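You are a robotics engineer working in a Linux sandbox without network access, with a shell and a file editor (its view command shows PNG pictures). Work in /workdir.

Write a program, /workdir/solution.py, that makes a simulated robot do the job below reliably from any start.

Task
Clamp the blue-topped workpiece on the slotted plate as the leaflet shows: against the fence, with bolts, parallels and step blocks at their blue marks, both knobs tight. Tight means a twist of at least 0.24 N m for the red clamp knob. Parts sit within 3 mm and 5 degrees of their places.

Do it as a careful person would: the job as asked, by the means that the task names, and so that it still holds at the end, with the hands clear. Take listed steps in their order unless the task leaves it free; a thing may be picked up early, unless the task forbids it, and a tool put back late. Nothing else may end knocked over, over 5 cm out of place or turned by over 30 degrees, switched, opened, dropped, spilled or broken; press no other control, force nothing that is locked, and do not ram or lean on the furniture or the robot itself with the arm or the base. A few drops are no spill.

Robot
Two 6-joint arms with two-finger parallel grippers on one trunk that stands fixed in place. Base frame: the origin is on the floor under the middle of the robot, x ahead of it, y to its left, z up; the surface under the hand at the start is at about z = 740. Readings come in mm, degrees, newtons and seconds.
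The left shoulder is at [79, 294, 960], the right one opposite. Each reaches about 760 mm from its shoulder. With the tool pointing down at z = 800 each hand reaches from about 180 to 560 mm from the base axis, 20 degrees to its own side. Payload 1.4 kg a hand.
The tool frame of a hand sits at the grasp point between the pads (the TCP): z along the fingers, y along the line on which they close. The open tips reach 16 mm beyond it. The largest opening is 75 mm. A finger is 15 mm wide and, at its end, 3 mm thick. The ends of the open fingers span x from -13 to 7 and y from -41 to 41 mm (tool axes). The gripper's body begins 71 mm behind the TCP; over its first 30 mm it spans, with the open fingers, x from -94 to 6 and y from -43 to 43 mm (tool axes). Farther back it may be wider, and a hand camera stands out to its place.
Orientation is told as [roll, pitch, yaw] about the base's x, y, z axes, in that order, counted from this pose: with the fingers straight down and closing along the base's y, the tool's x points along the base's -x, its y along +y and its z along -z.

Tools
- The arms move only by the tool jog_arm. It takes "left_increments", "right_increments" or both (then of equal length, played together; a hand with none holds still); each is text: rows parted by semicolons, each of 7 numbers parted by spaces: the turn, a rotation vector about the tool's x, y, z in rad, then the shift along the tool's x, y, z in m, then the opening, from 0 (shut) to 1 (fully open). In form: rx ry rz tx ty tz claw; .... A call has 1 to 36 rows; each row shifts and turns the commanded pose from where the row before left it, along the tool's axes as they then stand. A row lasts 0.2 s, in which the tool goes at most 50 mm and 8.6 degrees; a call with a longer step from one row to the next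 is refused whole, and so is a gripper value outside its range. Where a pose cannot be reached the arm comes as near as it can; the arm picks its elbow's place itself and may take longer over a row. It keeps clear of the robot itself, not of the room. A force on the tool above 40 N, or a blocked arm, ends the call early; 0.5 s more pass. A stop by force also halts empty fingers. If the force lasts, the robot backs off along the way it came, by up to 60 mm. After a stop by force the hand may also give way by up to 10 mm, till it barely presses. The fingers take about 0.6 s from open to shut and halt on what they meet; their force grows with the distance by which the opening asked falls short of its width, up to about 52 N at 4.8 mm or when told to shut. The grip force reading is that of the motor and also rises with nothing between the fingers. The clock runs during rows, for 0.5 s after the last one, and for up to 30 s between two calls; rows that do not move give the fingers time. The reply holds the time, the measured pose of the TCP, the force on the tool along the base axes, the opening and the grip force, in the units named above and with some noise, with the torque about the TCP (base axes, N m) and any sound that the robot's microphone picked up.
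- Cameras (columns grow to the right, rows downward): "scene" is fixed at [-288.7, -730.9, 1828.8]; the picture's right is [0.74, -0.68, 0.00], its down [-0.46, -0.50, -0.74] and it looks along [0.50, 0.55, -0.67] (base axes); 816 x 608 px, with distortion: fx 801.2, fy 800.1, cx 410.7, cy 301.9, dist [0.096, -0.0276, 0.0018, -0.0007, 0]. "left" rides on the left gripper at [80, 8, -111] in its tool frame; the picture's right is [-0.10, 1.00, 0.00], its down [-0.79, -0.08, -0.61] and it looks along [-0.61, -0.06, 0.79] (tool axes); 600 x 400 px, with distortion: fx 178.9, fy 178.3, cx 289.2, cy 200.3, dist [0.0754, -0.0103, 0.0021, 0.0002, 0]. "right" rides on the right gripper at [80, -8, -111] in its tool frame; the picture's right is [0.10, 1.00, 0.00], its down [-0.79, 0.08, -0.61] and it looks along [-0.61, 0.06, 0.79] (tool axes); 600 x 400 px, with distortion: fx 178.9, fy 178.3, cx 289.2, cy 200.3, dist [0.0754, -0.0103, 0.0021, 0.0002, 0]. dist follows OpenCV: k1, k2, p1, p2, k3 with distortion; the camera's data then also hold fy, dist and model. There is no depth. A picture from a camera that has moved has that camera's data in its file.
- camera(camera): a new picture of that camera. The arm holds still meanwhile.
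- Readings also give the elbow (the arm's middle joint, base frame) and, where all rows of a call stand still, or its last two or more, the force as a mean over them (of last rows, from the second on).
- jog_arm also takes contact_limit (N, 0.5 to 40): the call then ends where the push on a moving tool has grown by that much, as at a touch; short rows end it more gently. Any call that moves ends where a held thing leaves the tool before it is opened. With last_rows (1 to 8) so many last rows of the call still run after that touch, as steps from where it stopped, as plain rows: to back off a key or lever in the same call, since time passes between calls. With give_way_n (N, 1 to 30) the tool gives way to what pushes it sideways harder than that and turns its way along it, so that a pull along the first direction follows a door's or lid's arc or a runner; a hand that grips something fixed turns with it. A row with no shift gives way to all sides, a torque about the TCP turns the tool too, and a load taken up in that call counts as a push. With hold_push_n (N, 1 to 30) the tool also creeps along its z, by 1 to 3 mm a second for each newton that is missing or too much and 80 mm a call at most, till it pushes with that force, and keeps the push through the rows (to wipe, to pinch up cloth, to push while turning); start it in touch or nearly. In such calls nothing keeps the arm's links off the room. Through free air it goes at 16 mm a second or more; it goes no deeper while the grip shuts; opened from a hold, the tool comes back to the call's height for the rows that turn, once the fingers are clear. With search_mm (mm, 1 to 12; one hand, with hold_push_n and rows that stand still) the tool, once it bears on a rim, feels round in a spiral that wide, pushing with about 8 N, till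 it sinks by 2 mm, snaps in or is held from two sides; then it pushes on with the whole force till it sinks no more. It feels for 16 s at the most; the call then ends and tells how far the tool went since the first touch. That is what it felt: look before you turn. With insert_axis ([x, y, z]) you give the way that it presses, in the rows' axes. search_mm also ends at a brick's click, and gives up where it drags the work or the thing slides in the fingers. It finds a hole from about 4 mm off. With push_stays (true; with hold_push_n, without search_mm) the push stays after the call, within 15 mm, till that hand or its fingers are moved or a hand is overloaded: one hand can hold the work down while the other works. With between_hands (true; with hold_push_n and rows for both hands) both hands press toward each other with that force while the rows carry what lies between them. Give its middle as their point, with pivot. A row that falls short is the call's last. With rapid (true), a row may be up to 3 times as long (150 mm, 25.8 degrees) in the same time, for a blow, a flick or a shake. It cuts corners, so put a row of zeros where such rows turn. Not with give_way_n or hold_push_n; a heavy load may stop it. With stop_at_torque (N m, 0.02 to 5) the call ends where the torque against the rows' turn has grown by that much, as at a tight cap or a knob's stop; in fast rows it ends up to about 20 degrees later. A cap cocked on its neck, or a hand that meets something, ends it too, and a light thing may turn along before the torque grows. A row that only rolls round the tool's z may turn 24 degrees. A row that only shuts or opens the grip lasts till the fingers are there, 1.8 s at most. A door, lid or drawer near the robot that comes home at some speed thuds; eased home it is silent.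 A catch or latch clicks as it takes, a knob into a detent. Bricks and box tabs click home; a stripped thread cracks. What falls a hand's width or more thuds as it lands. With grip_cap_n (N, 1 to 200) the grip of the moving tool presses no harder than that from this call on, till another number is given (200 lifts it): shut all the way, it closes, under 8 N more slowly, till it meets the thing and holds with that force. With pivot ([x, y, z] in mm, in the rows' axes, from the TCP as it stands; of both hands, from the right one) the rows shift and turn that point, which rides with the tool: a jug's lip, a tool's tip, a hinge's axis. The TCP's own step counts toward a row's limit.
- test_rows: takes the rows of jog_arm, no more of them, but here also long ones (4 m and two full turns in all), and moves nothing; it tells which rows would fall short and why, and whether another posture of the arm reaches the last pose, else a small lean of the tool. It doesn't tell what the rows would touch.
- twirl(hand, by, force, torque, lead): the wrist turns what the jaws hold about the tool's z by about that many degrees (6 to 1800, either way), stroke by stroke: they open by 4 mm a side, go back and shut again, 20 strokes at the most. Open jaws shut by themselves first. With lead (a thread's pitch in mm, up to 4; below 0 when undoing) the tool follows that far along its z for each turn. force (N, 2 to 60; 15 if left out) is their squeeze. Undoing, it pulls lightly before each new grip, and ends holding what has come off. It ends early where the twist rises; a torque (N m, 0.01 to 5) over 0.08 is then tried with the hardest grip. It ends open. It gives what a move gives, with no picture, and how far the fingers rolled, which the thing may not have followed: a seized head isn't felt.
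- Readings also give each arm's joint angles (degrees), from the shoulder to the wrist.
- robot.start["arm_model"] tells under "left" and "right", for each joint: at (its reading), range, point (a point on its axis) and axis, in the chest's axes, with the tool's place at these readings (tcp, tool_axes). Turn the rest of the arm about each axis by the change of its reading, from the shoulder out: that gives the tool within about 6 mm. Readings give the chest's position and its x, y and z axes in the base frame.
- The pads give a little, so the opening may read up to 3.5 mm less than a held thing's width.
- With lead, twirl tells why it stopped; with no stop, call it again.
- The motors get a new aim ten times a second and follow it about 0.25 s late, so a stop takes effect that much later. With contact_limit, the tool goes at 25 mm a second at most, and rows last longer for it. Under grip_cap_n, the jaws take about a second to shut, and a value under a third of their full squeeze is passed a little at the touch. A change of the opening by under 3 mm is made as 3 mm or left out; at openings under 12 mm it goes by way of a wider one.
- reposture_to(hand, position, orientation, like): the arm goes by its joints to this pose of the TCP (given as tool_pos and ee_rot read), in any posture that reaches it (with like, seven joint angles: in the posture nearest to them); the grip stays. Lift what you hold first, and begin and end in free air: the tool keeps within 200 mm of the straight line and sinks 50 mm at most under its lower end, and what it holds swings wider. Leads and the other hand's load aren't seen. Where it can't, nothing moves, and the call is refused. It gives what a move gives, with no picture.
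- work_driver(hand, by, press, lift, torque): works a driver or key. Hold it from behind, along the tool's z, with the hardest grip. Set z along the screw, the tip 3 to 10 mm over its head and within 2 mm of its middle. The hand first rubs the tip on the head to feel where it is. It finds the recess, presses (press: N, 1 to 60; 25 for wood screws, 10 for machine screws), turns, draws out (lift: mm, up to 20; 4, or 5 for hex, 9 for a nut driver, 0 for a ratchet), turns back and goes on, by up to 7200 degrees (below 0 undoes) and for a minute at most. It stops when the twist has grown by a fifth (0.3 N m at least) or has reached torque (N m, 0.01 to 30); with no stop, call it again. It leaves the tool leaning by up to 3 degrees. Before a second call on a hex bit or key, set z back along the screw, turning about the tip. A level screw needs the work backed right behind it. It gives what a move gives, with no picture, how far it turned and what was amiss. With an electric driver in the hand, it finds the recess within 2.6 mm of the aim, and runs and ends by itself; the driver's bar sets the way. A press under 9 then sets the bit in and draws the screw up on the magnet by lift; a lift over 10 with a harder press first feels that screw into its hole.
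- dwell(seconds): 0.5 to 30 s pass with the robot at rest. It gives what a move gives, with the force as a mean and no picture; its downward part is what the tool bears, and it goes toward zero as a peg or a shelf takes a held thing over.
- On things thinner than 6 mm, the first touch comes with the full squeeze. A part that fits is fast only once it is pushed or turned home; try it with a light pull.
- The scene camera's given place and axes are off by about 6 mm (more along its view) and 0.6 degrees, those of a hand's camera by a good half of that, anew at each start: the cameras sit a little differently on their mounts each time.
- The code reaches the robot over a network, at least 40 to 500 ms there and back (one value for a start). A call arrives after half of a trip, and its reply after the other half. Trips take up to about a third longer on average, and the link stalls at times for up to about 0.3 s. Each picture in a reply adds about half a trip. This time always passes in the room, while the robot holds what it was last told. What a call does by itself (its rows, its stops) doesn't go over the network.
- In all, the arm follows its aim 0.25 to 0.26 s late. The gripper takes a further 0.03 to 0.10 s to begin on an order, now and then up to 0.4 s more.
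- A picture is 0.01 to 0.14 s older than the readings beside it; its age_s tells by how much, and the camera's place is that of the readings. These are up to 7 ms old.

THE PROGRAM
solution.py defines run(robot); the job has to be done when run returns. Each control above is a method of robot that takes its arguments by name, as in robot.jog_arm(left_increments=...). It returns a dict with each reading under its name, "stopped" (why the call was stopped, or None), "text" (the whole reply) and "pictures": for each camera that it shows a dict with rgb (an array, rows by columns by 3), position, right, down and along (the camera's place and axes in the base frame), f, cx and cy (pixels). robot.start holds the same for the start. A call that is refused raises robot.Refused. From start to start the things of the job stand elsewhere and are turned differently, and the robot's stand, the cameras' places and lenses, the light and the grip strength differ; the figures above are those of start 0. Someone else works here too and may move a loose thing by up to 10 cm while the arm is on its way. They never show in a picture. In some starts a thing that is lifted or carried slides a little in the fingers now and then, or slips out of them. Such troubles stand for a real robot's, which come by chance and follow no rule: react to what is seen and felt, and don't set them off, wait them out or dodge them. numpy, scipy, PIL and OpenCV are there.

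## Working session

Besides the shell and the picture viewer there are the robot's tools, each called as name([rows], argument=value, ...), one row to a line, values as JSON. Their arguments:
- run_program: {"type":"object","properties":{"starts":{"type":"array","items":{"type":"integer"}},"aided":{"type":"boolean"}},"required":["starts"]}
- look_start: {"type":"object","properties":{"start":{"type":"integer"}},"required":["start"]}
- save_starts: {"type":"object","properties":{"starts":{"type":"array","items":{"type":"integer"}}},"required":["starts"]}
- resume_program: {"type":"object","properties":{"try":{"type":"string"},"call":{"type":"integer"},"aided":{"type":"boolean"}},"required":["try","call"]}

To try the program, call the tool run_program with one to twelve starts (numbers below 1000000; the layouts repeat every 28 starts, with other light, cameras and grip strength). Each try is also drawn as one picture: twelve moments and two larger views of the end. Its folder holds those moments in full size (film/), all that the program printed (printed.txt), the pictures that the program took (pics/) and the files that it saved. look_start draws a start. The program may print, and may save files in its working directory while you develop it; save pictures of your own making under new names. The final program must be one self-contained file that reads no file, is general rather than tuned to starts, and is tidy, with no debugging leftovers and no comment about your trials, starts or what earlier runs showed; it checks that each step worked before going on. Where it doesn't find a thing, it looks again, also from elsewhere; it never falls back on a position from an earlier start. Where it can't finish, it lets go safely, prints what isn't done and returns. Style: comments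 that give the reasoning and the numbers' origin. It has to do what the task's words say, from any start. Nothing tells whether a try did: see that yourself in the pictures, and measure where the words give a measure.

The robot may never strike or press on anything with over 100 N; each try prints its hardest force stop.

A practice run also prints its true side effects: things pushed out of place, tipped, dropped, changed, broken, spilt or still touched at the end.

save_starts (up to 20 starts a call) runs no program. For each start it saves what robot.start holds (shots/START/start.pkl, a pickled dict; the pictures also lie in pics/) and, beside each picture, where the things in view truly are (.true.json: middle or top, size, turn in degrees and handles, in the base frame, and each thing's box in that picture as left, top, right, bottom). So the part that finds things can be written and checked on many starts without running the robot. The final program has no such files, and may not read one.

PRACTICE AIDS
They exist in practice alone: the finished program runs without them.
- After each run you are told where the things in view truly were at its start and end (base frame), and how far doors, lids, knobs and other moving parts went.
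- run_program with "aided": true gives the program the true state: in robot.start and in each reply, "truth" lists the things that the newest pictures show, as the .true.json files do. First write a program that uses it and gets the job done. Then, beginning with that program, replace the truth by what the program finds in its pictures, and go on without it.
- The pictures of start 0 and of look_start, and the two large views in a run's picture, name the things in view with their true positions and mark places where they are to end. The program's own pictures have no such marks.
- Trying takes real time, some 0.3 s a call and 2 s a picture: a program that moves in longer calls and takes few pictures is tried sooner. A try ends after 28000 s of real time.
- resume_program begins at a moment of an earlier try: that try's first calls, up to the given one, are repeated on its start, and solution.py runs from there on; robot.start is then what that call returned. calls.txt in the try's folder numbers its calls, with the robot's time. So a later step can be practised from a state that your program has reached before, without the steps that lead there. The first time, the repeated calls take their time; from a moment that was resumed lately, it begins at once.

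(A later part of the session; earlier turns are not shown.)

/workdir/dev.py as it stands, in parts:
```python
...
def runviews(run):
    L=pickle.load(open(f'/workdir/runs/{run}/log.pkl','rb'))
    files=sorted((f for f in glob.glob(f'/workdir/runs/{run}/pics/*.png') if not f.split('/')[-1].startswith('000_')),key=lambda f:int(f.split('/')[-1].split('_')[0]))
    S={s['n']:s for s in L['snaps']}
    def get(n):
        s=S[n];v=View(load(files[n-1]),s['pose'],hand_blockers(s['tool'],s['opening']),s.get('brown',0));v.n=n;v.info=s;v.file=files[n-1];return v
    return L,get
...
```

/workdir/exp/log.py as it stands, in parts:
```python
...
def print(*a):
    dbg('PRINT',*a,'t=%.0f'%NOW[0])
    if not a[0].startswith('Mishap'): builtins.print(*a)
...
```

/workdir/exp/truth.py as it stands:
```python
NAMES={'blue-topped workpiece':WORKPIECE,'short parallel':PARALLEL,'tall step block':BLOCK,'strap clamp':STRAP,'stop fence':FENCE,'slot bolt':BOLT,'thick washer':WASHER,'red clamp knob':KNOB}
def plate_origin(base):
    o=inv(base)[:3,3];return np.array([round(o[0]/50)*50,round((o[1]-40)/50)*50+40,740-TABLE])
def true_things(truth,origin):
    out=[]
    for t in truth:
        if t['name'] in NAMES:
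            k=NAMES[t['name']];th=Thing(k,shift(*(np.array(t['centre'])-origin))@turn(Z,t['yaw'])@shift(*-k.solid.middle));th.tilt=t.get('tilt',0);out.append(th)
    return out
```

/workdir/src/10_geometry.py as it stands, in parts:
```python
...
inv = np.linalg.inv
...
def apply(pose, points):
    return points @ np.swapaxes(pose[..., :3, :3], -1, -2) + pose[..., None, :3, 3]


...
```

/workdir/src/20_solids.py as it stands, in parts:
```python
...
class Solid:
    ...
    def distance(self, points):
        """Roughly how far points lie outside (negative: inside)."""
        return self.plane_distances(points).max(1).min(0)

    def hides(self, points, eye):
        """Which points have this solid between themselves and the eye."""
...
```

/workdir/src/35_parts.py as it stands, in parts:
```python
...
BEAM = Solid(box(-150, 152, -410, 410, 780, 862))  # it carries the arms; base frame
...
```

View /workdir/tmp/t.png

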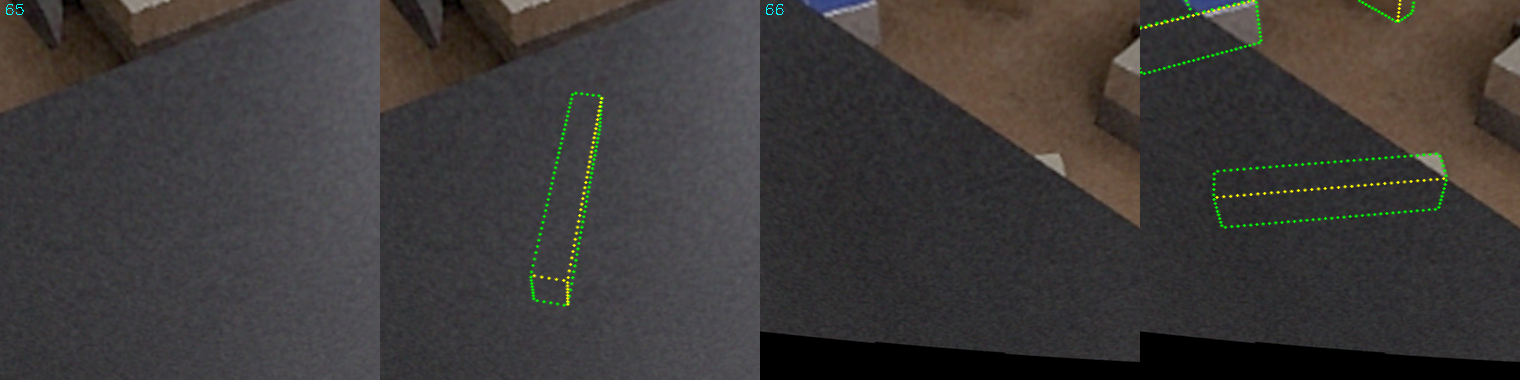

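```bash
cd /workdir && cat sv.py && cat t_insp.py | head -40 && grep -n "BEAM" src/* && sed -n 1,126p src/20_solids.py && python sv.py 035_start26 0 " -132,155,-22" 65 66
```

```text
# usage: sv.py run half what n...   what: kind name (zoom on the nearest known thing/load), overlays all known things
from dev import *
run,half,what=sys.argv[1],float(sys.argv[2]),sys.argv[3]
L,get=runviews(run);ims=[]
for n in map(int,sys.argv[4:]):
    v=get(n);s=v.info;items=[(KIND[k].solid,p) for k,p in s['things'] if p is not None]
    if s['load']: items.append((KIND[s['load']].solid,s['tool']@s['hold']))
    c=[KIND[k].middle(p) for k,p in s['things'] if p is not None and k.startswith(what)]
    if what=='load': p=KIND[s['load']].middle(s['tool']@s['hold'])
    elif what=='tcp': p=s['tool'][:3,3]
    elif ',' in what: p=np.array(eval(what),float)
    else: p=min(c,key=lambda m:norm(m-s['tool'][:3,3]))
    if half==0: ims.append(full(v));continue
    ims+=[label(zoom(v,p,half,380)[0],n),over(v,p,half,items,380,items)]
tile(ims,4 if half else 3)
from dev import *
import re,types
exec(open('/workdir/exp/truth.py').read())
def bench_at(s):
    b=Bench()
    for t,(n,p) in zip(b.things,s['things']): t.pose=p
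    for n,k in(('board',BOARD),('leaflet',LEAFLET)):
        if s['fixtures'][n] is not None: b.fixtures[k]=s['fixtures'][n]
    return b
if __name__=='__main__':
 for run in sys.argv[1:]:
  L,get=runviews(run);o=plate_origin(L['snaps'][-1]['base']);T=true_things(L['truth'],o)
  txt=open(f'runs/{run}/dbg.txt').read();last=None
  def rep(s):
    t=min((t for t in T if t.kind is s.kind),key=lambda t:norm(t.middle-s.middle));e=s.kind.gap(t.pose,s.pose)
    return '%.2f(%.2f+%.2f)'%(s.score,s.contrast,s.fit.support)+('[%.0f %.0f%s]'%(norm(t.middle-s.middle),norm(e[3:]),' T%d'%t.tilt if t.tilt else '') if norm(t.middle-s.middle)<20 else 'X(%d,%d)'%tuple(s.middle[:2]))
  n0=int(re.search(r'sightings bolt \[\d+, \d+, (\d+)\]',txt).group(1))
  views=[get(s['n']) for s in L['snaps'] if s['n']<=n0 and s['brown'].any()]
  b=bench_at(L['snaps'][-1]);sc=Scout(types.SimpleNamespace(bench=b))
  for k in Bench.PARTS:
    t0=time.time();S=sc.sightings(views,k,np.zeros(3),500,6,b.things);print(run[4:],'%-10s %.1fs'%(k.name,time.time()-t0),' | '.join(rep(s) for s in S[:Bench.PARTS[k]+1]))
  for m in re.finditer(r'sightings ([a-z ]+) \[(\d+), (\d+)\].*\n  inspect.*?\(([-\d.]+) ([-\d.]+)',txt):
    k=KIND[m.group(1)];vs=[get(int(m.group(i))) for i in(2,3)];b=bench_at(vs[0].info);sc=Scout(types.SimpleNamespace(bench=b))
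    t=min((t for t in b.things if t.kind is k and t.pose is not None),key=lambda t:norm(t.pose[:2,3]-[float(m.group(4)),float(m.group(5))]))
    S=sc.sightings(vs,k,t.middle,35,2,[t],[t.pose]);print('    close',k.name,' | '.join(rep(s) for s in S[:2]))
src/35_parts.py:271:BEAM = Solid(box(-150, 152, -410, 410, 780, 862))  # it carries the arms; base frame
src/70_rig.py:112:        self.bench.fixtures[BEAM] = arm.model.base()


# ---------------------------------------------------------------- shapes

def box(x0, x1, y0, y1, z0, z1):
    return grid([x0, x1], [y0, y1], [z0, z1])


def circle(radius, z, x=0.0, y=0.0, sides=20):
    """Corners of a level polygon, counter-clockwise."""
    a = np.arange(sides) * 2 * np.pi / sides
    return np.c_[x + radius * np.cos(a), y + radius * np.sin(a), np.full(sides, z)]


def rod(radius, z0, z1, x=0.0, y=0.0, sides=20):
    return np.vstack([circle(radius, z, x, y, sides) for z in (z0, z1)])


def along(a, b, spacing):
    """Evenly spread points between a and b, without the ends."""
    count = max(1, round(norm(b - a) / spacing))
    return a + (b - a) * (np.arange(count)[:, None] + 0.5) / count


class Marks:
    """Points along lines that show in a picture, with each line's direction.

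    `tint` is the colour by which the left side of a line outshines its right side (zero: any
    difference will do); where `stroke` is set, it is that of a drawn line over its ground.
    """

    def __init__(self, spacing=3.0):
        self.spacing = spacing
        self.rows = np.zeros((0, 10))

    def add(self, corners, tint=(0, 0, 0), stroke=False, closed=False):
        corners = np.array(corners, float)
        corners = np.pad(corners, ((0, 0), (0, 3 - corners.shape[1])))
        ends = np.roll(corners, -1, 0) if closed else corners[1:]
        for a, b in zip(corners, ends):
            rows = [[*point, *unit(b - a), *tint, stroke] for point in along(a, b, self.spacing)]
            self.rows = np.vstack([self.rows, rows])
        return self

    def edges(self, eye):
        return self.rows, np.ones(len(self.rows), bool)


class Solid:
    """A union of convex pieces, each given by its corners."""

    def __init__(self, *pieces, marks=None):
        self.pieces = pieces
        self.corners = np.vstack(pieces)
        self.middle = (self.corners.min(0) + self.corners.max(0)) / 2
        self.radius = norm(self.corners - self.middle, axis=1).max()
        self.marks = (marks or Marks()).rows
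        hulls = [ConvexHull(piece) for piece in pieces]
        faces = [np.unique(hull.equations.round(5), axis=0) for hull in hulls]
        most = max(len(f) for f in faces)
        self.planes = np.array([np.resize(f, (most, 4)) for f in faces])
        self.creases = self.exposed_creases(hulls)

    def exposed_creases(self, hulls):
        """Rows of point, direction and both face normals, for creases on the union's outside."""
        rows = []
        for hull in hulls:
            for i, neighbours in enumerate(hull.neighbors):
                for j in neighbours[neighbours > i]:
                    n1, n2 = hull.equations[[i, j], :3]
                    if n1 @ n2 < 0.999:
                        a, b = hull.points[np.intersect1d(*hull.simplices[[i, j]])]
                        rows += [[*p, *unit(b - a), *n1, *n2] for p in along(a, b, 2.0)]
        rows = np.array(rows)
        points, n1, n2 = rows[:, :3], rows[:, 6:9], rows[:, 9:]
        exposed = [self.distance(points + 0.3 * unit(a - b) + 0.1 * a) > 0.02
                   for a, b in ((n1, n2), (n2, n1))]
        return rows[exposed[0] & exposed[1]]

    def lowest(self, pose):
        return apply(pose, self.corners)[:, Z].min()

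    def plane_distances(self, points):
        """Indexed by piece, plane and point."""
        planes = self.planes.astype(np.float32)
        return planes[..., :3] @ points.T.astype(np.float32) + planes[..., 3:]

    def distance(self, points):
        """Roughly how far points lie outside (negative: inside)."""
        return self.plane_distances(points).max(1).min(0)

    def hides(self, points, eye):
        """Which points have this solid between themselves and the eye."""
        near, far = self.plane_distances(points), self.plane_distances(eye[None])
        with np.errstate(divide="ignore", invalid="ignore"):
            cross = near / (near - far)
        enter = np.where(near > 0, np.where(far < near, cross, 2), 0).max(1)
        leave = np.where((near <= 0) & (far > 0), cross, 1).min(1)
        return (enter < leave).any(0)

    def edges(self, eye):
        """The edge points that face the eye (rows as in Marks), and which of them are sure to
        show: the outline and the marks."""
        points, n1, n2 = self.creases[:, :3], self.creases[:, 6:9], self.creases[:, 9:]
        front1, front2 = (((eye - points) * n).sum(1) > 0 for n in (n1, n2))
        outline = front1 != front2
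        keep = outline | (front1 & ((n1 * n2).sum(1) < 0.75))
        rows = np.vstack([np.pad(self.creases[keep, :6], ((0, 0), (0, 4))), self.marks])
        outline = np.r_[outline[keep], np.ones(len(self.marks), bool)]
        lifted = np.vstack([points[keep] + 0.15 * unit(n1 + n2)[keep],
                            self.marks[:, :3] + 0.3 * unit(eye - self.marks[:, :3])])
        seen = ~self.hides(lifted, eye)
        return rows[seen], outline[seen]

    def skin(self, spacing):
        """Points on all faces, about `spacing` apart."""
        points = []
        for piece in self.pieces:
            for a, b, c in piece[ConvexHull(piece).simplices]:
                count = int(max(norm(b - a), norm(c - a), norm(c - b)) / spacing) + 2
                w = grid(*[np.linspace(0, 1, count)] * 2)
                w = w[w.sum(1) < 1.001]
                points.append(a + w @ [b - a, c - a])
        points = np.vstack(points)
        points = points[np.argsort(-norm(points - self.middle, axis=1))]
        return points[np.unique((points / spacing).round(), axis=0, return_index=True)[1]]
```

View /workdir/tmp/t.png

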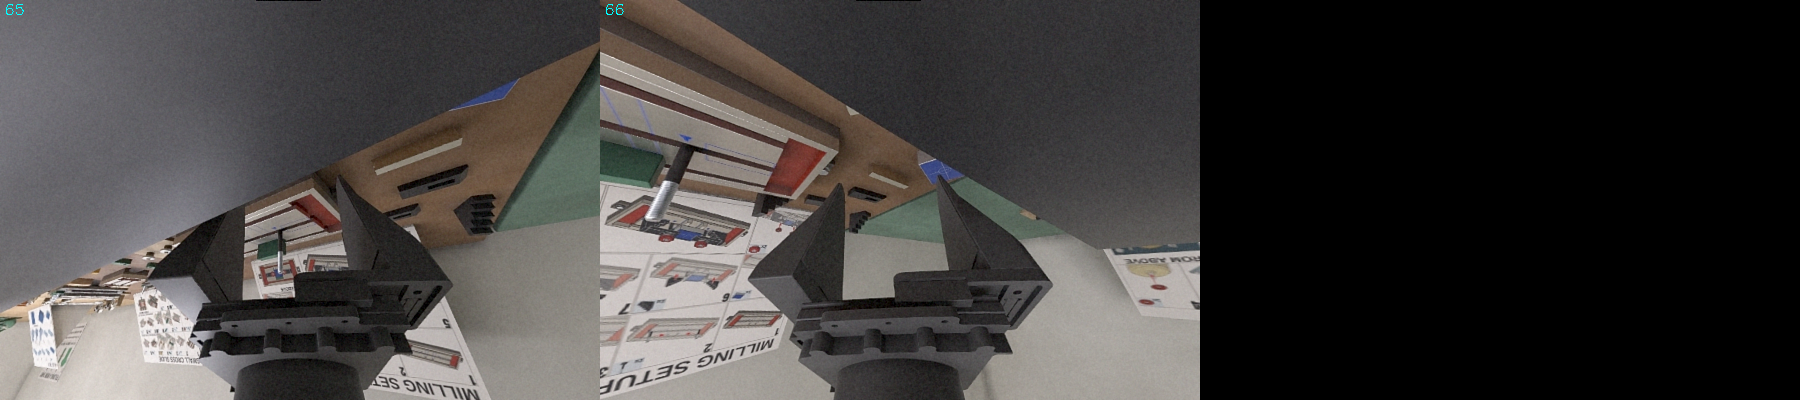

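```bash
cd /workdir && cat > tmp/a.py <<'E'
from dev import *
L,get=runviews('035_start26')
for n in (65,66,70,71):
    v=get(n);s=v.info;base=s['base']
    eye=apply(inv(base),v.eye[None])[0];p=apply(inv(base),np.array([[-132,155,-22.]]))[0]
    print(n,eye.round(),p.round(),BEAM.hides(p[None],eye),BEAM.distance(eye[None]),s['q'].round(), (inv(base)@s['tool'])[:3,3].round())
E
python - < tmp/a.py; sed -n 262,272p src/35_parts.py; cat src/60_bench.py; grep -n "GUARD" -B1 -A4 src/30_models.py
```

```text
65 [117. 197. 890.] [200. 145. 750.] [ True] [27.56] [ 49.  -5. 149.  14.  95.  18.] [208. 136. 814.]
66 [128.  75. 886.] [200. 145. 749.] [ True] [23.64] [ 53.   1. 139.  41. 117.  99.] [218. 155. 829.]
70 [118. 195. 891.] [199. 145. 749.] [ True] [28.64] [ 49.  -5. 149.  14.  95.  18.] [208. 133. 816.]
71 [130.  74. 887.] [199. 145. 749.] [ True] [25.04] [ 53.   1. 138.  41. 118.  99.] [220. 154. 831.]
BOARD = kit_board()
BOARD_PLACES = {BOLT: [shift(110, y, 8) @ turn(Z, 90) for y in (34, -34)],
                WASHER: [shift(-40, y, 17) for y in (34, -34)]}
# The leaflet leans back by 30 degrees on a wedge; it is given 6 mm to spare.
LEAFLET = Solid(np.vstack([box(-6, 175, -224, 224, 0, 0), box(150, 175, -224, 224, 275, 275)]))
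# Until the bench is surveyed, the hands keep out of the room in which the leaflet may stand,
# and above the bolts, which are the tallest parts.
LEAFLET_ZONE = Solid(LEAFLET.corners * [1, 1.3, 1] + [175, -20, TABLE])
TALL_ZONE = Solid(box(TABLE_FRONT, 330, TABLE_RIGHT, TABLE_LEFT, TABLE, TABLE + 86))
BEAM = Solid(box(-150, 152, -410, 410, 780, 862))  # it carries the arms; base frame
PLATE = slotted_plate()


# ---------------------------------------------------------------- the bench

class Relief:
    """Height map of the bench in 1 mm cells, to tell how much room a hand has.

    A hand that is above the map can also be lifted straight out.
    """

    CORNER, SIZE = np.array([-450, -600]), (850, 1250)
    MARGINS = np.array([0, 1, 2, 3, 5, 8, 12, 20])

    def __init__(self, solids, floor):
        height = np.full(self.SIZE, floor, np.float32)
        for solid, pose in solids:
            self.stamp(height, solid, pose)
        discs = [cv2.getStructuringElement(cv2.MORPH_ELLIPSE, (2 * m + 1,) * 2) if m < 6
                 else np.ones((int(1.7 * m) | 1,) * 2, np.uint8) for m in self.MARGINS]
        self.maps = np.stack([cv2.dilate(height, disc) for disc in discs], -1)

    def stamp(self, height, solid, pose):
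        for piece, planes in zip(solid.pieces, solid.planes):
            corners = apply(pose, piece)[:, :2] - self.CORNER
            low = np.floor(corners.min(0)).astype(int).clip(0, self.SIZE)
            high = np.ceil(corners.max(0) + 1).astype(int).clip(0, self.SIZE)
            x, y = np.ogrid[low[0]:high[0], low[1]:high[1]]
            top, bottom = np.inf, -np.inf
            for a, b, c, d in np.unique(planes, axis=0) @ inv(pose):
                level = a * (x + self.CORNER[0]) + b * (y + self.CORNER[1]) + d
                if c > -1e-4:
                    top = np.minimum(top, -level / max(c, 1e-4))
                else:
                    bottom = np.maximum(bottom, -level / c)
            cells = height[low[0]:high[0], low[1]:high[1]]
            np.maximum(cells, top, out=cells, where=top > bottom, casting="unsafe")

    def below(self, points):
        """The greatest height within each of the MARGINS round the points."""
        cells = np.rint(points[..., :2] - self.CORNER).astype(int).clip(0, np.subtract(self.SIZE, 1))
        return self.maps[cells[..., 0], cells[..., 1]]

    def room(self, points, headroom):
        """Sideways room (mm) of each set of points; -1 if one lacks `headroom` below it."""
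        above = points[..., 2:].astype(np.float32) - np.float32(headroom) > self.below(points)
        return np.r_[-1, self.MARGINS][above.all(-2).sum(-1)]

    def hand_room(self, tools, opening, headroom=1.0):
        """Sideways room of the whole hand at each pose. The body is modelled more coarsely
        than the fingers, so it is given 3 mm more below and 5 mm more all round."""
        room = self.room(apply(tools, BODY_SKIN), headroom + 3)
        room = np.where(room == self.MARGINS[-1], room, room - 5)
        opening = np.broadcast_to(opening, room.shape)
        for side in (1, -1):
            free = room >= 0
            finger = (FINGER_SKIN + opening[free, None, None] * [0, 0.5, 0]) * [1, side, 1]
            room[free] = np.minimum(room[free], self.room(apply(tools[free], finger), headroom))
        return room


class Bench:
    """What is known to lie where."""

    PARTS = {BOLT: 2, FENCE: 1, PARALLEL: 2, WORKPIECE: 1, BLOCK: 2, STRAP: 2, WASHER: 2, KNOB: 2}
    CELL = 2.5
    LITTER_TOP = TABLE + 24  # the other jobs' parts on this table are no higher

    def __init__(self):
        self.things = [Thing(kind) for kind, count in self.PARTS.items() for _ in range(count)]
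        self.begun = False
        self.fixtures = {PLATE: np.eye(4)}
        self.zones = {LEAFLET_ZONE: np.eye(4), TALL_ZONE: np.eye(4)}  # these bar hands, not sight
        self.table = level_grid((TABLE_FRONT, 330), (TABLE_RIGHT, TABLE_LEFT), self.CELL, TABLE)
        self.litter = np.zeros(self.table.shape[:2], bool)  # where things of no known kind lie

    def missing(self, kind=None):
        return [t for t in self.things if t.pose is None and kind in (None, t.kind)]

    def solids(self, but=()):
        return [*self.fixtures.items(),
                *[(t.kind.solid, t.pose) for t in self.things if t.pose is not None and t not in but]]

    def relief(self, but=(), floor=TABLE):
        return Relief([*self.solids(but), *self.zones.items()], floor)

    def ground(self, centre, half):
        """The part of the table within `half` of a point, raised where the board lies, and
        where the plate does once anything can have fallen on it."""
        first, last = self.cells(centre - half), self.cells(centre + half)
        points = self.table[first[0]:last[0] + 1, first[1]:last[1] + 1].copy()
        for solid, half_size, top in ((BOARD, (150, 62), TABLE + 8), (PLATE, (70, 142), 0)):
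            if solid in self.fixtures and (solid is BOARD or self.begun):
                local = apply(inv(self.fixtures[solid]), points)[..., :2]
                points[(abs(local) < half_size).all(-1), 2] = top
        return points

    def cells(self, points):
        cells = np.rint((points[..., :2] - self.table[0, 0, :2]) / self.CELL).astype(int)
        return cells.clip(0, np.subtract(self.litter.shape, 1))

    def in_litter(self, points):
        """For each set of points, how deep (mm) it may dip into things of no known kind."""
        i, j = np.moveaxis(self.cells(points), -1, 0)
        return (self.litter[i, j] * (self.LITTER_TOP - points[..., 2])).max(-1, initial=0)

    def chart(self, views):
        """Note where something unknown covers the table."""
        covered, _ = mosaic(views, self.table, not_table, self.solids())
        # A part hides some table in each view; only what is never bare has a footing there.
        litter = cv2.morphologyEx(np.uint8(covered > 0.75), cv2.MORPH_OPEN, np.ones((3, 3))) > 0
        near_known = Relief(self.solids(), TABLE).below(self.table)[..., 4] > TABLE + 1
        self.litter = litter & ~near_known

    def free_spots(self, kind, but):
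        """Points of the table where a part can be put down, and the free room round each."""
        taken = self.litter | (self.relief(but).below(self.table)[..., 0] > TABLE + 1)
        taken[:6] = taken[:, -6:] = True  # the table's front and left edges
        room = cv2.distanceTransform(np.uint8(~taken), cv2.DIST_L2, 5) * self.CELL
        spots, room = self.table[::4, ::4].reshape(-1, 3), room[::4, ::4].ravel()
        enough = room > kind.solid.radius + 4
        return spots[enough], room[enough]
50-# Balls (x, y, z, radius) that the robot keeps off its own body; they were mapped with test_rows.
51:GUARD_BALLS = np.array([(x, side * y, z, radius) for side in (1, -1) for x, y, z, radius in (
52-    (0, 40, 10, 27), (-10, 40, -10, 46), (-20, 40, -50, 64), (-90, 40, -80, 46), (85, 0, -130, 42))])
53-
54-
55-def hand_blockers(tool, opening):
```

```bash
cd /workdir && cat exp/log.py; cat t_plan.py | head -40; ls runs/035_start33 runs/035_start33/*/ | head -60
```

```text
import pickle, builtins, time as _time, traceback, functools
_f=open('dbg.txt','w')
np.set_printoptions(precision=2,suppress=True,linewidth=220)
def dbg(*a): builtins.print(*a,file=_f,flush=True)
SNAPS=[];_n=[0];TRUTH={};CALLS=[0];NOW=[0.]
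class Spy:
    """counts calls, keeps truth"""
    def __init__(s,r): s._r=r;s.start=r.start;s.Refused=r.Refused;s._note(r.start)
    def _note(s,rep):
        NOW[0]=rep.get('time_s',NOW[0])
        if rep.get('truth'): TRUTH['last']=rep['truth']
        for t in rep.get('truth') or []: TRUTH[t['name'],tuple(t['centre'])]=t
    def __getattr__(s,n):
        if n.startswith('_'): raise AttributeError(n)
        f=getattr(s._r,n)
        def g(**kw):
            CALLS[0]+=1;rep=f(**kw);s._note(rep);return rep
        return g
_pic=Arm.picture
def _picture(self):
    _n[0]+=1;return _pic(self)
Arm.picture=_picture
_snap=Rig.snap
def _snapw(self,arm,**kw):
    v=_snap(self,arm,**kw);v.n=_n[0]
    SNAPS.append(dict(n=_n[0],call=CALLS[0],name=arm.name,pose=v.pose,tool=arm.tool,opening=arm.opening,base=arm.model.base(),q=arm.q,play=arm.play,locked=v.locked,hold=arm.hold,brown=arm.brown.copy(),load=arm.load and arm.load.kind.name,things=[(t.kind.name,t.pose) for t in self.bench.things],fixtures={n:self.bench.fixtures.get(s) for n,s in(('board',BOARD),('leaflet',LEAFLET))},truth=TRUTH.get('last')))
    dbg('    snap',_n[0],arm.name[0],'t=%.0f'%NOW[0],'plate n=%d s=%.2f'%(v.plate.count,v.plate.support),untwist(v.plate.pose).round(1) if v.locked else 'UNLOCKED')
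    return v
Rig.snap=_snapw
def dump(**kw): pickle.dump(dict(snaps=SNAPS,truth=[v for k,v in TRUTH.items() if k!='last'],**kw),open('log.pkl','wb'))
_send=Arm.send
def _sendw(self,commands,**kw):
    try: _send(self,commands,**kw)
    except Mishap as e: dbg('  !! MISHAP',e,self.q);raise
    extra=[l for l in self.reply['text'].split('\n') if not l.startswith(('left_','right_','time_s','chest','left joints allow','right joints allow')) and l.strip()]
    if extra or abs(self.q-commands[-1]).max()>4: dbg('  !! send',self.name,(self.q-commands[-1]),self.q,extra,self.reply[self.name+'_force'],'t=%.0f'%NOW[0])
Arm.send=_sendw
def P6(p): return 'None' if p is None else '(%.1f %.1f %.1f yaw %.1f tilt %.1f)'%(*p[:3,3],np.degrees(np.arctan2(p[1,0],p[0,0])),np.degrees(np.arccos(np.clip(p[2,2],-1,1))))
def vs_truth(rig,thing,pose=None):
    pose=thing.pose if pose is None else pose
    if pose is None or 'last' not in TRUTH: return ''
    T=[t for t in true_things(TRUTH['last'],plate_origin(rig.arms[0].model.base())) if t.kind is thing.kind]
    if not T: return 'truth?'
    m=thing.kind.middle(pose);t=min(T,key=lambda t:norm(t.middle-m))
    return 'err %s yaw %.0f%s'%((m-t.middle).round(1),thing.kind.gap(t.pose,pose)[5],' T%d'%t.tilt if t.tilt else '')
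_sightings=Scout.sightings
def _sightingsw(self,views,kind,*a,**k):
    S=_sightings(self,views,kind,*a,**k);dbg('   sightings',kind.name,[v.n for v in views][-3:],' | '.join('%.2f+%.2f %s'%(s.contrast,s.fit.support,s.middle.round()) for s in S[:4]));return S
Scout.sightings=_sightingsw
_inspect=Scout.inspect
def _inspectw(self,t,*a):
    _inspect(self,t,*a);dbg('  inspect',t.kind.name,P6(t.pose),vs_truth(self.rig,t),'cpu %.0f'%_time.process_time())
Scout.inspect=_inspectw
LOGQ=[]
def _wrap(cls,name,after,before=None):
    f=getattr(cls,name)
    def g(self,*a,**k):
        if before: before(self,*a,**k)
        r=f(self,*a,**k);after(self,r,*a,**k);return r
    setattr(cls,name,g)
_wrap(Arm,'send',lambda s,r,*a,**k:LOGQ.append((NOW[0],s.side,*s.command,*s.q,*s.reply[s.name+'_force'],*s.reply[s.name+'_wrist_torque'],s.opening,s.reply[s.name+'_gripper_force'],*s.bias,*s.lead)))
SYNC=[]
_wrap(Arm,'synchronise',lambda s,r:SYNC.append((NOW[0],s.side,*s.command,*s._q0,*s.q)),lambda s:setattr(s,'_q0',s.q))
_c0=[0]
def _b(s,*a,**k): _c0[0]=CALLS[0]
_wrap(Arm,'settle',lambda s,r,goal,slack,point,*a,**k:dbg('     settle',CALLS[0]-_c0[0],s.miss(goal,point),a),_b)
_wrap(Arm,'grip',lambda s,r,o:dbg('     grip %.1f -> %.1f'%(o,s.opening)))
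def _tb(s,t,*a,**k): s._p=t.pose
_wrap(Handler,'track',lambda s,r,t,*a:dbg('   track',t.kind.name,P6(t.pose),'moved',t.kind.gap(s._p,t.pose).round(1),vs_truth(s.rig,t)),_tb)
_S=Sighting.__init__
def _Sw(self,views,*a,**k):
    _S(self,views,*a,**k)
    if len(views)==1 and sys._getframe(1).f_code.co_name=='track': dbg('     sight c=%.2f s=%.2f n=%d'%(self.contrast,self.fit.support,self.fit.count))
import sys
Sighting.__init__=_Sw
_wrap(Handler,'fit_load',lambda s,f,arm,v,*sp:(lambda g:dbg('     load s=%.2f n=%d'%(f.support,f.count),untwist(inv(arm.tool)@f.pose@inv(arm.hold)).round(1),'d2=%.0f'%(g@f.information@g)))(untwist(inv(arm.tool@arm.hold)@f.pose)))
_wrap(Handler,'see_load',lambda s,r,arm,**k:dbg('   see_load','SLID' if r else '',P6(arm.tool@arm.hold),vs_truth(s.rig,arm.load,arm.tool@arm.hold)))
_wrap(Handler,'feel_load',lambda s,r,arm,pose,*a,**k:dbg('  feel_load',P6(arm.tool@arm.hold),vs_truth(s.rig,arm.load,arm.tool@arm.hold)))
_wrap(Handler,'approach',lambda s,r,arm,pose,*a,**k:dbg('  approach ->%.1f'%s.height(arm,pose),P6(arm.tool@arm.hold),'F',arm.reply[arm.name+'_force']))
def _pk(s,t,m):
    tl=m.start@inv(m.hold);dbg(' pick',t.kind.name,m.arm.name,'cost %.1f w %.0f'%(m.cost,m.width),'tilt %.0f'%np.degrees(np.arccos(-tl[2,2])),'q',m.arm.joints(tl).round(),'hold',untwist(m.hold).round(),'to',P6(m.end))
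_wrap(Handler,'straddle',lambda *a:None,_pk)
_wrap(Handler,'push',lambda s,r,arm,*a,**k:dbg('  push short',r.round(1),P6(arm.tool@arm.hold)))
_wrap(Scout,'review',lambda s,r,T,*a,**k:[dbg('  review',t.kind.name,P6(t.pose),vs_truth(s.rig,t)) for t in T])
_wrap(Job,'do',lambda s,r,kind,end,*a:dbg('DONE',kind.name,end,P6(s.placed[kind,end].pose),'call',CALLS[0],'t=%.0f cpu %.0f'%(NOW[0],_time.process_time())),lambda s,kind,end,*a:dbg('STEP',kind.name,end))
_wrap(Handler,'touch_down',lambda s,r,arm,pose,*a:dbg('  touch_down off %.1f'%r,P6(arm.tool@arm.hold),'aim',P6(pose)))
_wrap(Winder,'swing',lambda s,r,a,b,free=False,corrected=False:free or dbg('   wind %d'%b,'miss',s.arm.miss(s.tool(b),Handler.PAD_MIDDLE).round(1),'F',s.arm.reply[s.arm.name+'_force'],'T',s.arm.reply[s.arm.name+'_wrist_torque'],'w',s.arm.opening))
def print(*a):
    dbg('PRINT',*a,'t=%.0f'%NOW[0])
    if not a[0].startswith('Mishap'): builtins.print(*a)
CHECK={};RESUME=None
FIX=dict(plate=PLATE,board=BOARD,leaflet=LEAFLET,beam=BEAM,tall=TALL_ZONE,lz=LEAFLET_ZONE);FIXN={v:k for k,v in FIX.items()}
def save_state(job,name):
    b=job.bench
    CHECK[name]=dict(call=CALLS[0],n=_n[0],arms=[dict({k:v for k,v in vars(a).items() if k in('q','play','command','lead','bias','claw','brown','width')},state=a.model.state,cov=a.model.covariance) for a in job.rig.arms],
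      things=[t.pose for t in b.things],placed={(k.name,e):b.things.index(t) for (k,e),t in job.placed.items()},litter=np.packbits(b.litter),fixtures={FIXN[s]:p for s,p in b.fixtures.items() if s in FIXN},zones={FIXN[s]:p for s,p in b.zones.items() if s in FIXN})
    CHECK[name]=pickle.loads(pickle.dumps(CHECK[name]));pickle.dump(CHECK,open('check.pkl','wb'))
def load_state(job,S):
    b=job.bench;K={k.name:k for k in Bench.PARTS}
    for a,s in zip(job.rig.arms,S['arms']):
        a.model.state=s.pop('state');a.model.covariance=s.pop('cov');vars(a).update(s)
    for t,p in zip(b.things,S['things']): t.pose=p
    job.placed.update({(K[k],e):b.things[i] for (k,e),i in S['placed'].items()})
    b.litter=np.unpackbits(S['litter'])[:b.litter.size].reshape(b.litter.shape)>0
    b.fixtures={FIX[k]:p for k,p in S['fixtures'].items()};b.zones={FIX[k]:p for k,p in S['zones'].items()};b.begun=True;CALLS[0]=S['call']
_do=Job.do
def _dow(self,kind,end,*a):
    if (kind,end) in self.placed: self.placed[kind,end].goal=a[0];return
    save_state(self,'%s%d'%(kind.name,end));_do(self,kind,end,*a);save_state(self,'last')
Job.do=_dow
def run(robot):
    job=Job(Spy(robot))
    if RESUME: load_state(job,pickle.loads(RESUME));job.scout.survey=lambda:None
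    try: job.run()
    except Exception: dbg(traceback.format_exc());builtins.print(traceback.format_exc()[-100:])
    finally: dump(q=np.array(LOGQ),sync=np.array(SYNC))
from dev import *
import types
exec(open('/workdir/exp/truth.py').read())
ORG=pickle.load(open('/workdir/tmp/origins.pkl','rb'));ORG.update({1:(450,90),2:(450,40),4:(400,90),15:(450,-10),17:(450,-10),18:(450,-110),25:(500,-60)})
def fake(s):
    d=pickle.load(open(f'shots/{s}/start.pkl','rb'));rig=Rig(types.SimpleNamespace(start=d))
    th={}
    for c in('scene','left','right'):
        for t in json.load(open(f'shots/{s}/pics/000_{c}.true.json'))['things']: th[t['name'],tuple(t['centre'])]=t
    o=np.array([*ORG[s],740-TABLE]);b=rig.bench
    for a in rig.arms: a.model.state[:3]=Calibration.ROUGH_PLATE[:3,3]-o
    b.things=[t for t in true_things(th.values(),o) if t.middle[1]<400]
    for t in b.things:
        if t.tilt>170: t.pose=shift(*t.middle)@turn(X,180)@shift(*-t.kind.solid.middle)
        elif t.tilt: t.pose=shift(*t.middle)@t.pose@inv(shift(*t.pose[:3,3]))@inv(t.pose)@shift(*t.pose[:3,3])@np.eye(4) if 0 else shift(*t.middle)@(shift(*-t.pose[:3,3])@t.pose)@turn(X,t.tilt)@shift(*-t.kind.solid.middle)
    B=[t for t in b.things if t.kind is BOLT]
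    b.fixtures[BOARD]=shift(*(B[0].pose[:3,3]+B[1].pose[:3,3])/2)@(shift(*-B[0].pose[:3,3])@B[0].pose)@turn(Z,90)@shift(-110,0,-8)
    b.fixtures[LEAFLET]=shift(213,0,TABLE);b.zones={};b.fixtures[BEAM]=rig.arms[0].model.base()
    return rig
def tilt(t): return np.degrees(np.arccos(-t[2,2]))
def head(t): return np.degrees(np.arctan2(-t[0,1],t[1,1]))
if __name__=='__main__':
    G=[(BOLT,shift(0,43,SLOT_FLOOR)@turn(Z,90)),(BOLT,shift(0,-43,SLOT_FLOOR)@turn(Z,90)),(FENCE,shift(32,0,-10)@turn(Z,90))]
    G+=[(PARALLEL,shift(-11.5,20*s,0)@turn(Z,90)) for s in(-1,1)]+[(WORKPIECE,shift(0,0,16)@turn(Z,90))]
    for k,y,z in((BLOCK,78.3,0),(STRAP,54.3,36),(WASHER,43,46),(KNOB,43,64)): G+=[(k,shift(0,y*s,z)@turn(Z,90*s)) for s in(-1,1)]
    for s in map(int,sys.argv[1:]):
        rig=fake(s);out=[];t0=time.time()
        for k,g in G:
            T=[t for t in rig.bench.things if t.kind is k and t.goal is None]
            if not T: continue
            t=T[0];t.goal=g;txt=k.name[:4]
            for n in range(4):
                moves=[shift(y=d) for d in np.linspace(-118-g[1,3],0,4)[:-1]] if k is BOLT else [g@turn(Z,-45)@inv(g),g@turn(Z,-90)@inv(g)] if k is KNOB else []
                target=Stop(rig,k,g@k.symmetry,rig.bench.relief([t]),moves,15 if k is KNOB else 40)
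                try: m=plan(rig,t,target)
                except Mishap as e: txt+=' FAIL';break
                txt+=' %s%.1f[w%.0f %.0f>%.0f]'%(m.arm.name[0],m.cost,m.width,tilt(m.start@inv(m.hold)),tilt(m.end@inv(m.hold)))
                t.pose=m.end
                if m.target is target: break
            t.pose=g;out.append(txt)
runs/035_start33:
calls.txt
dbg.txt
film
film.png
log.pkl
pics
printed.txt
solution.py

runs/035_start33/film/:
00_0s.png
01_6s.png
02_6s.png
03_13s.png
04_20s.png
05_25s.png
06_25s.png
07_31s.png
08_36s.png
09_44s.png
10_44s.png
11_47s.png

runs/035_start33/pics/:
000_left.json
000_left.png
000_right.json
000_right.png
000_scene.json
000_scene.png
006_left.json
006_left.png
008_left.json
008_left.png
009_left.json
009_left.png
013_left.json
013_left.png
016_left.json
016_left.png
020_left.json
020_left.png
024_left.json
024_left.png
028_left.json
028_left.png
```

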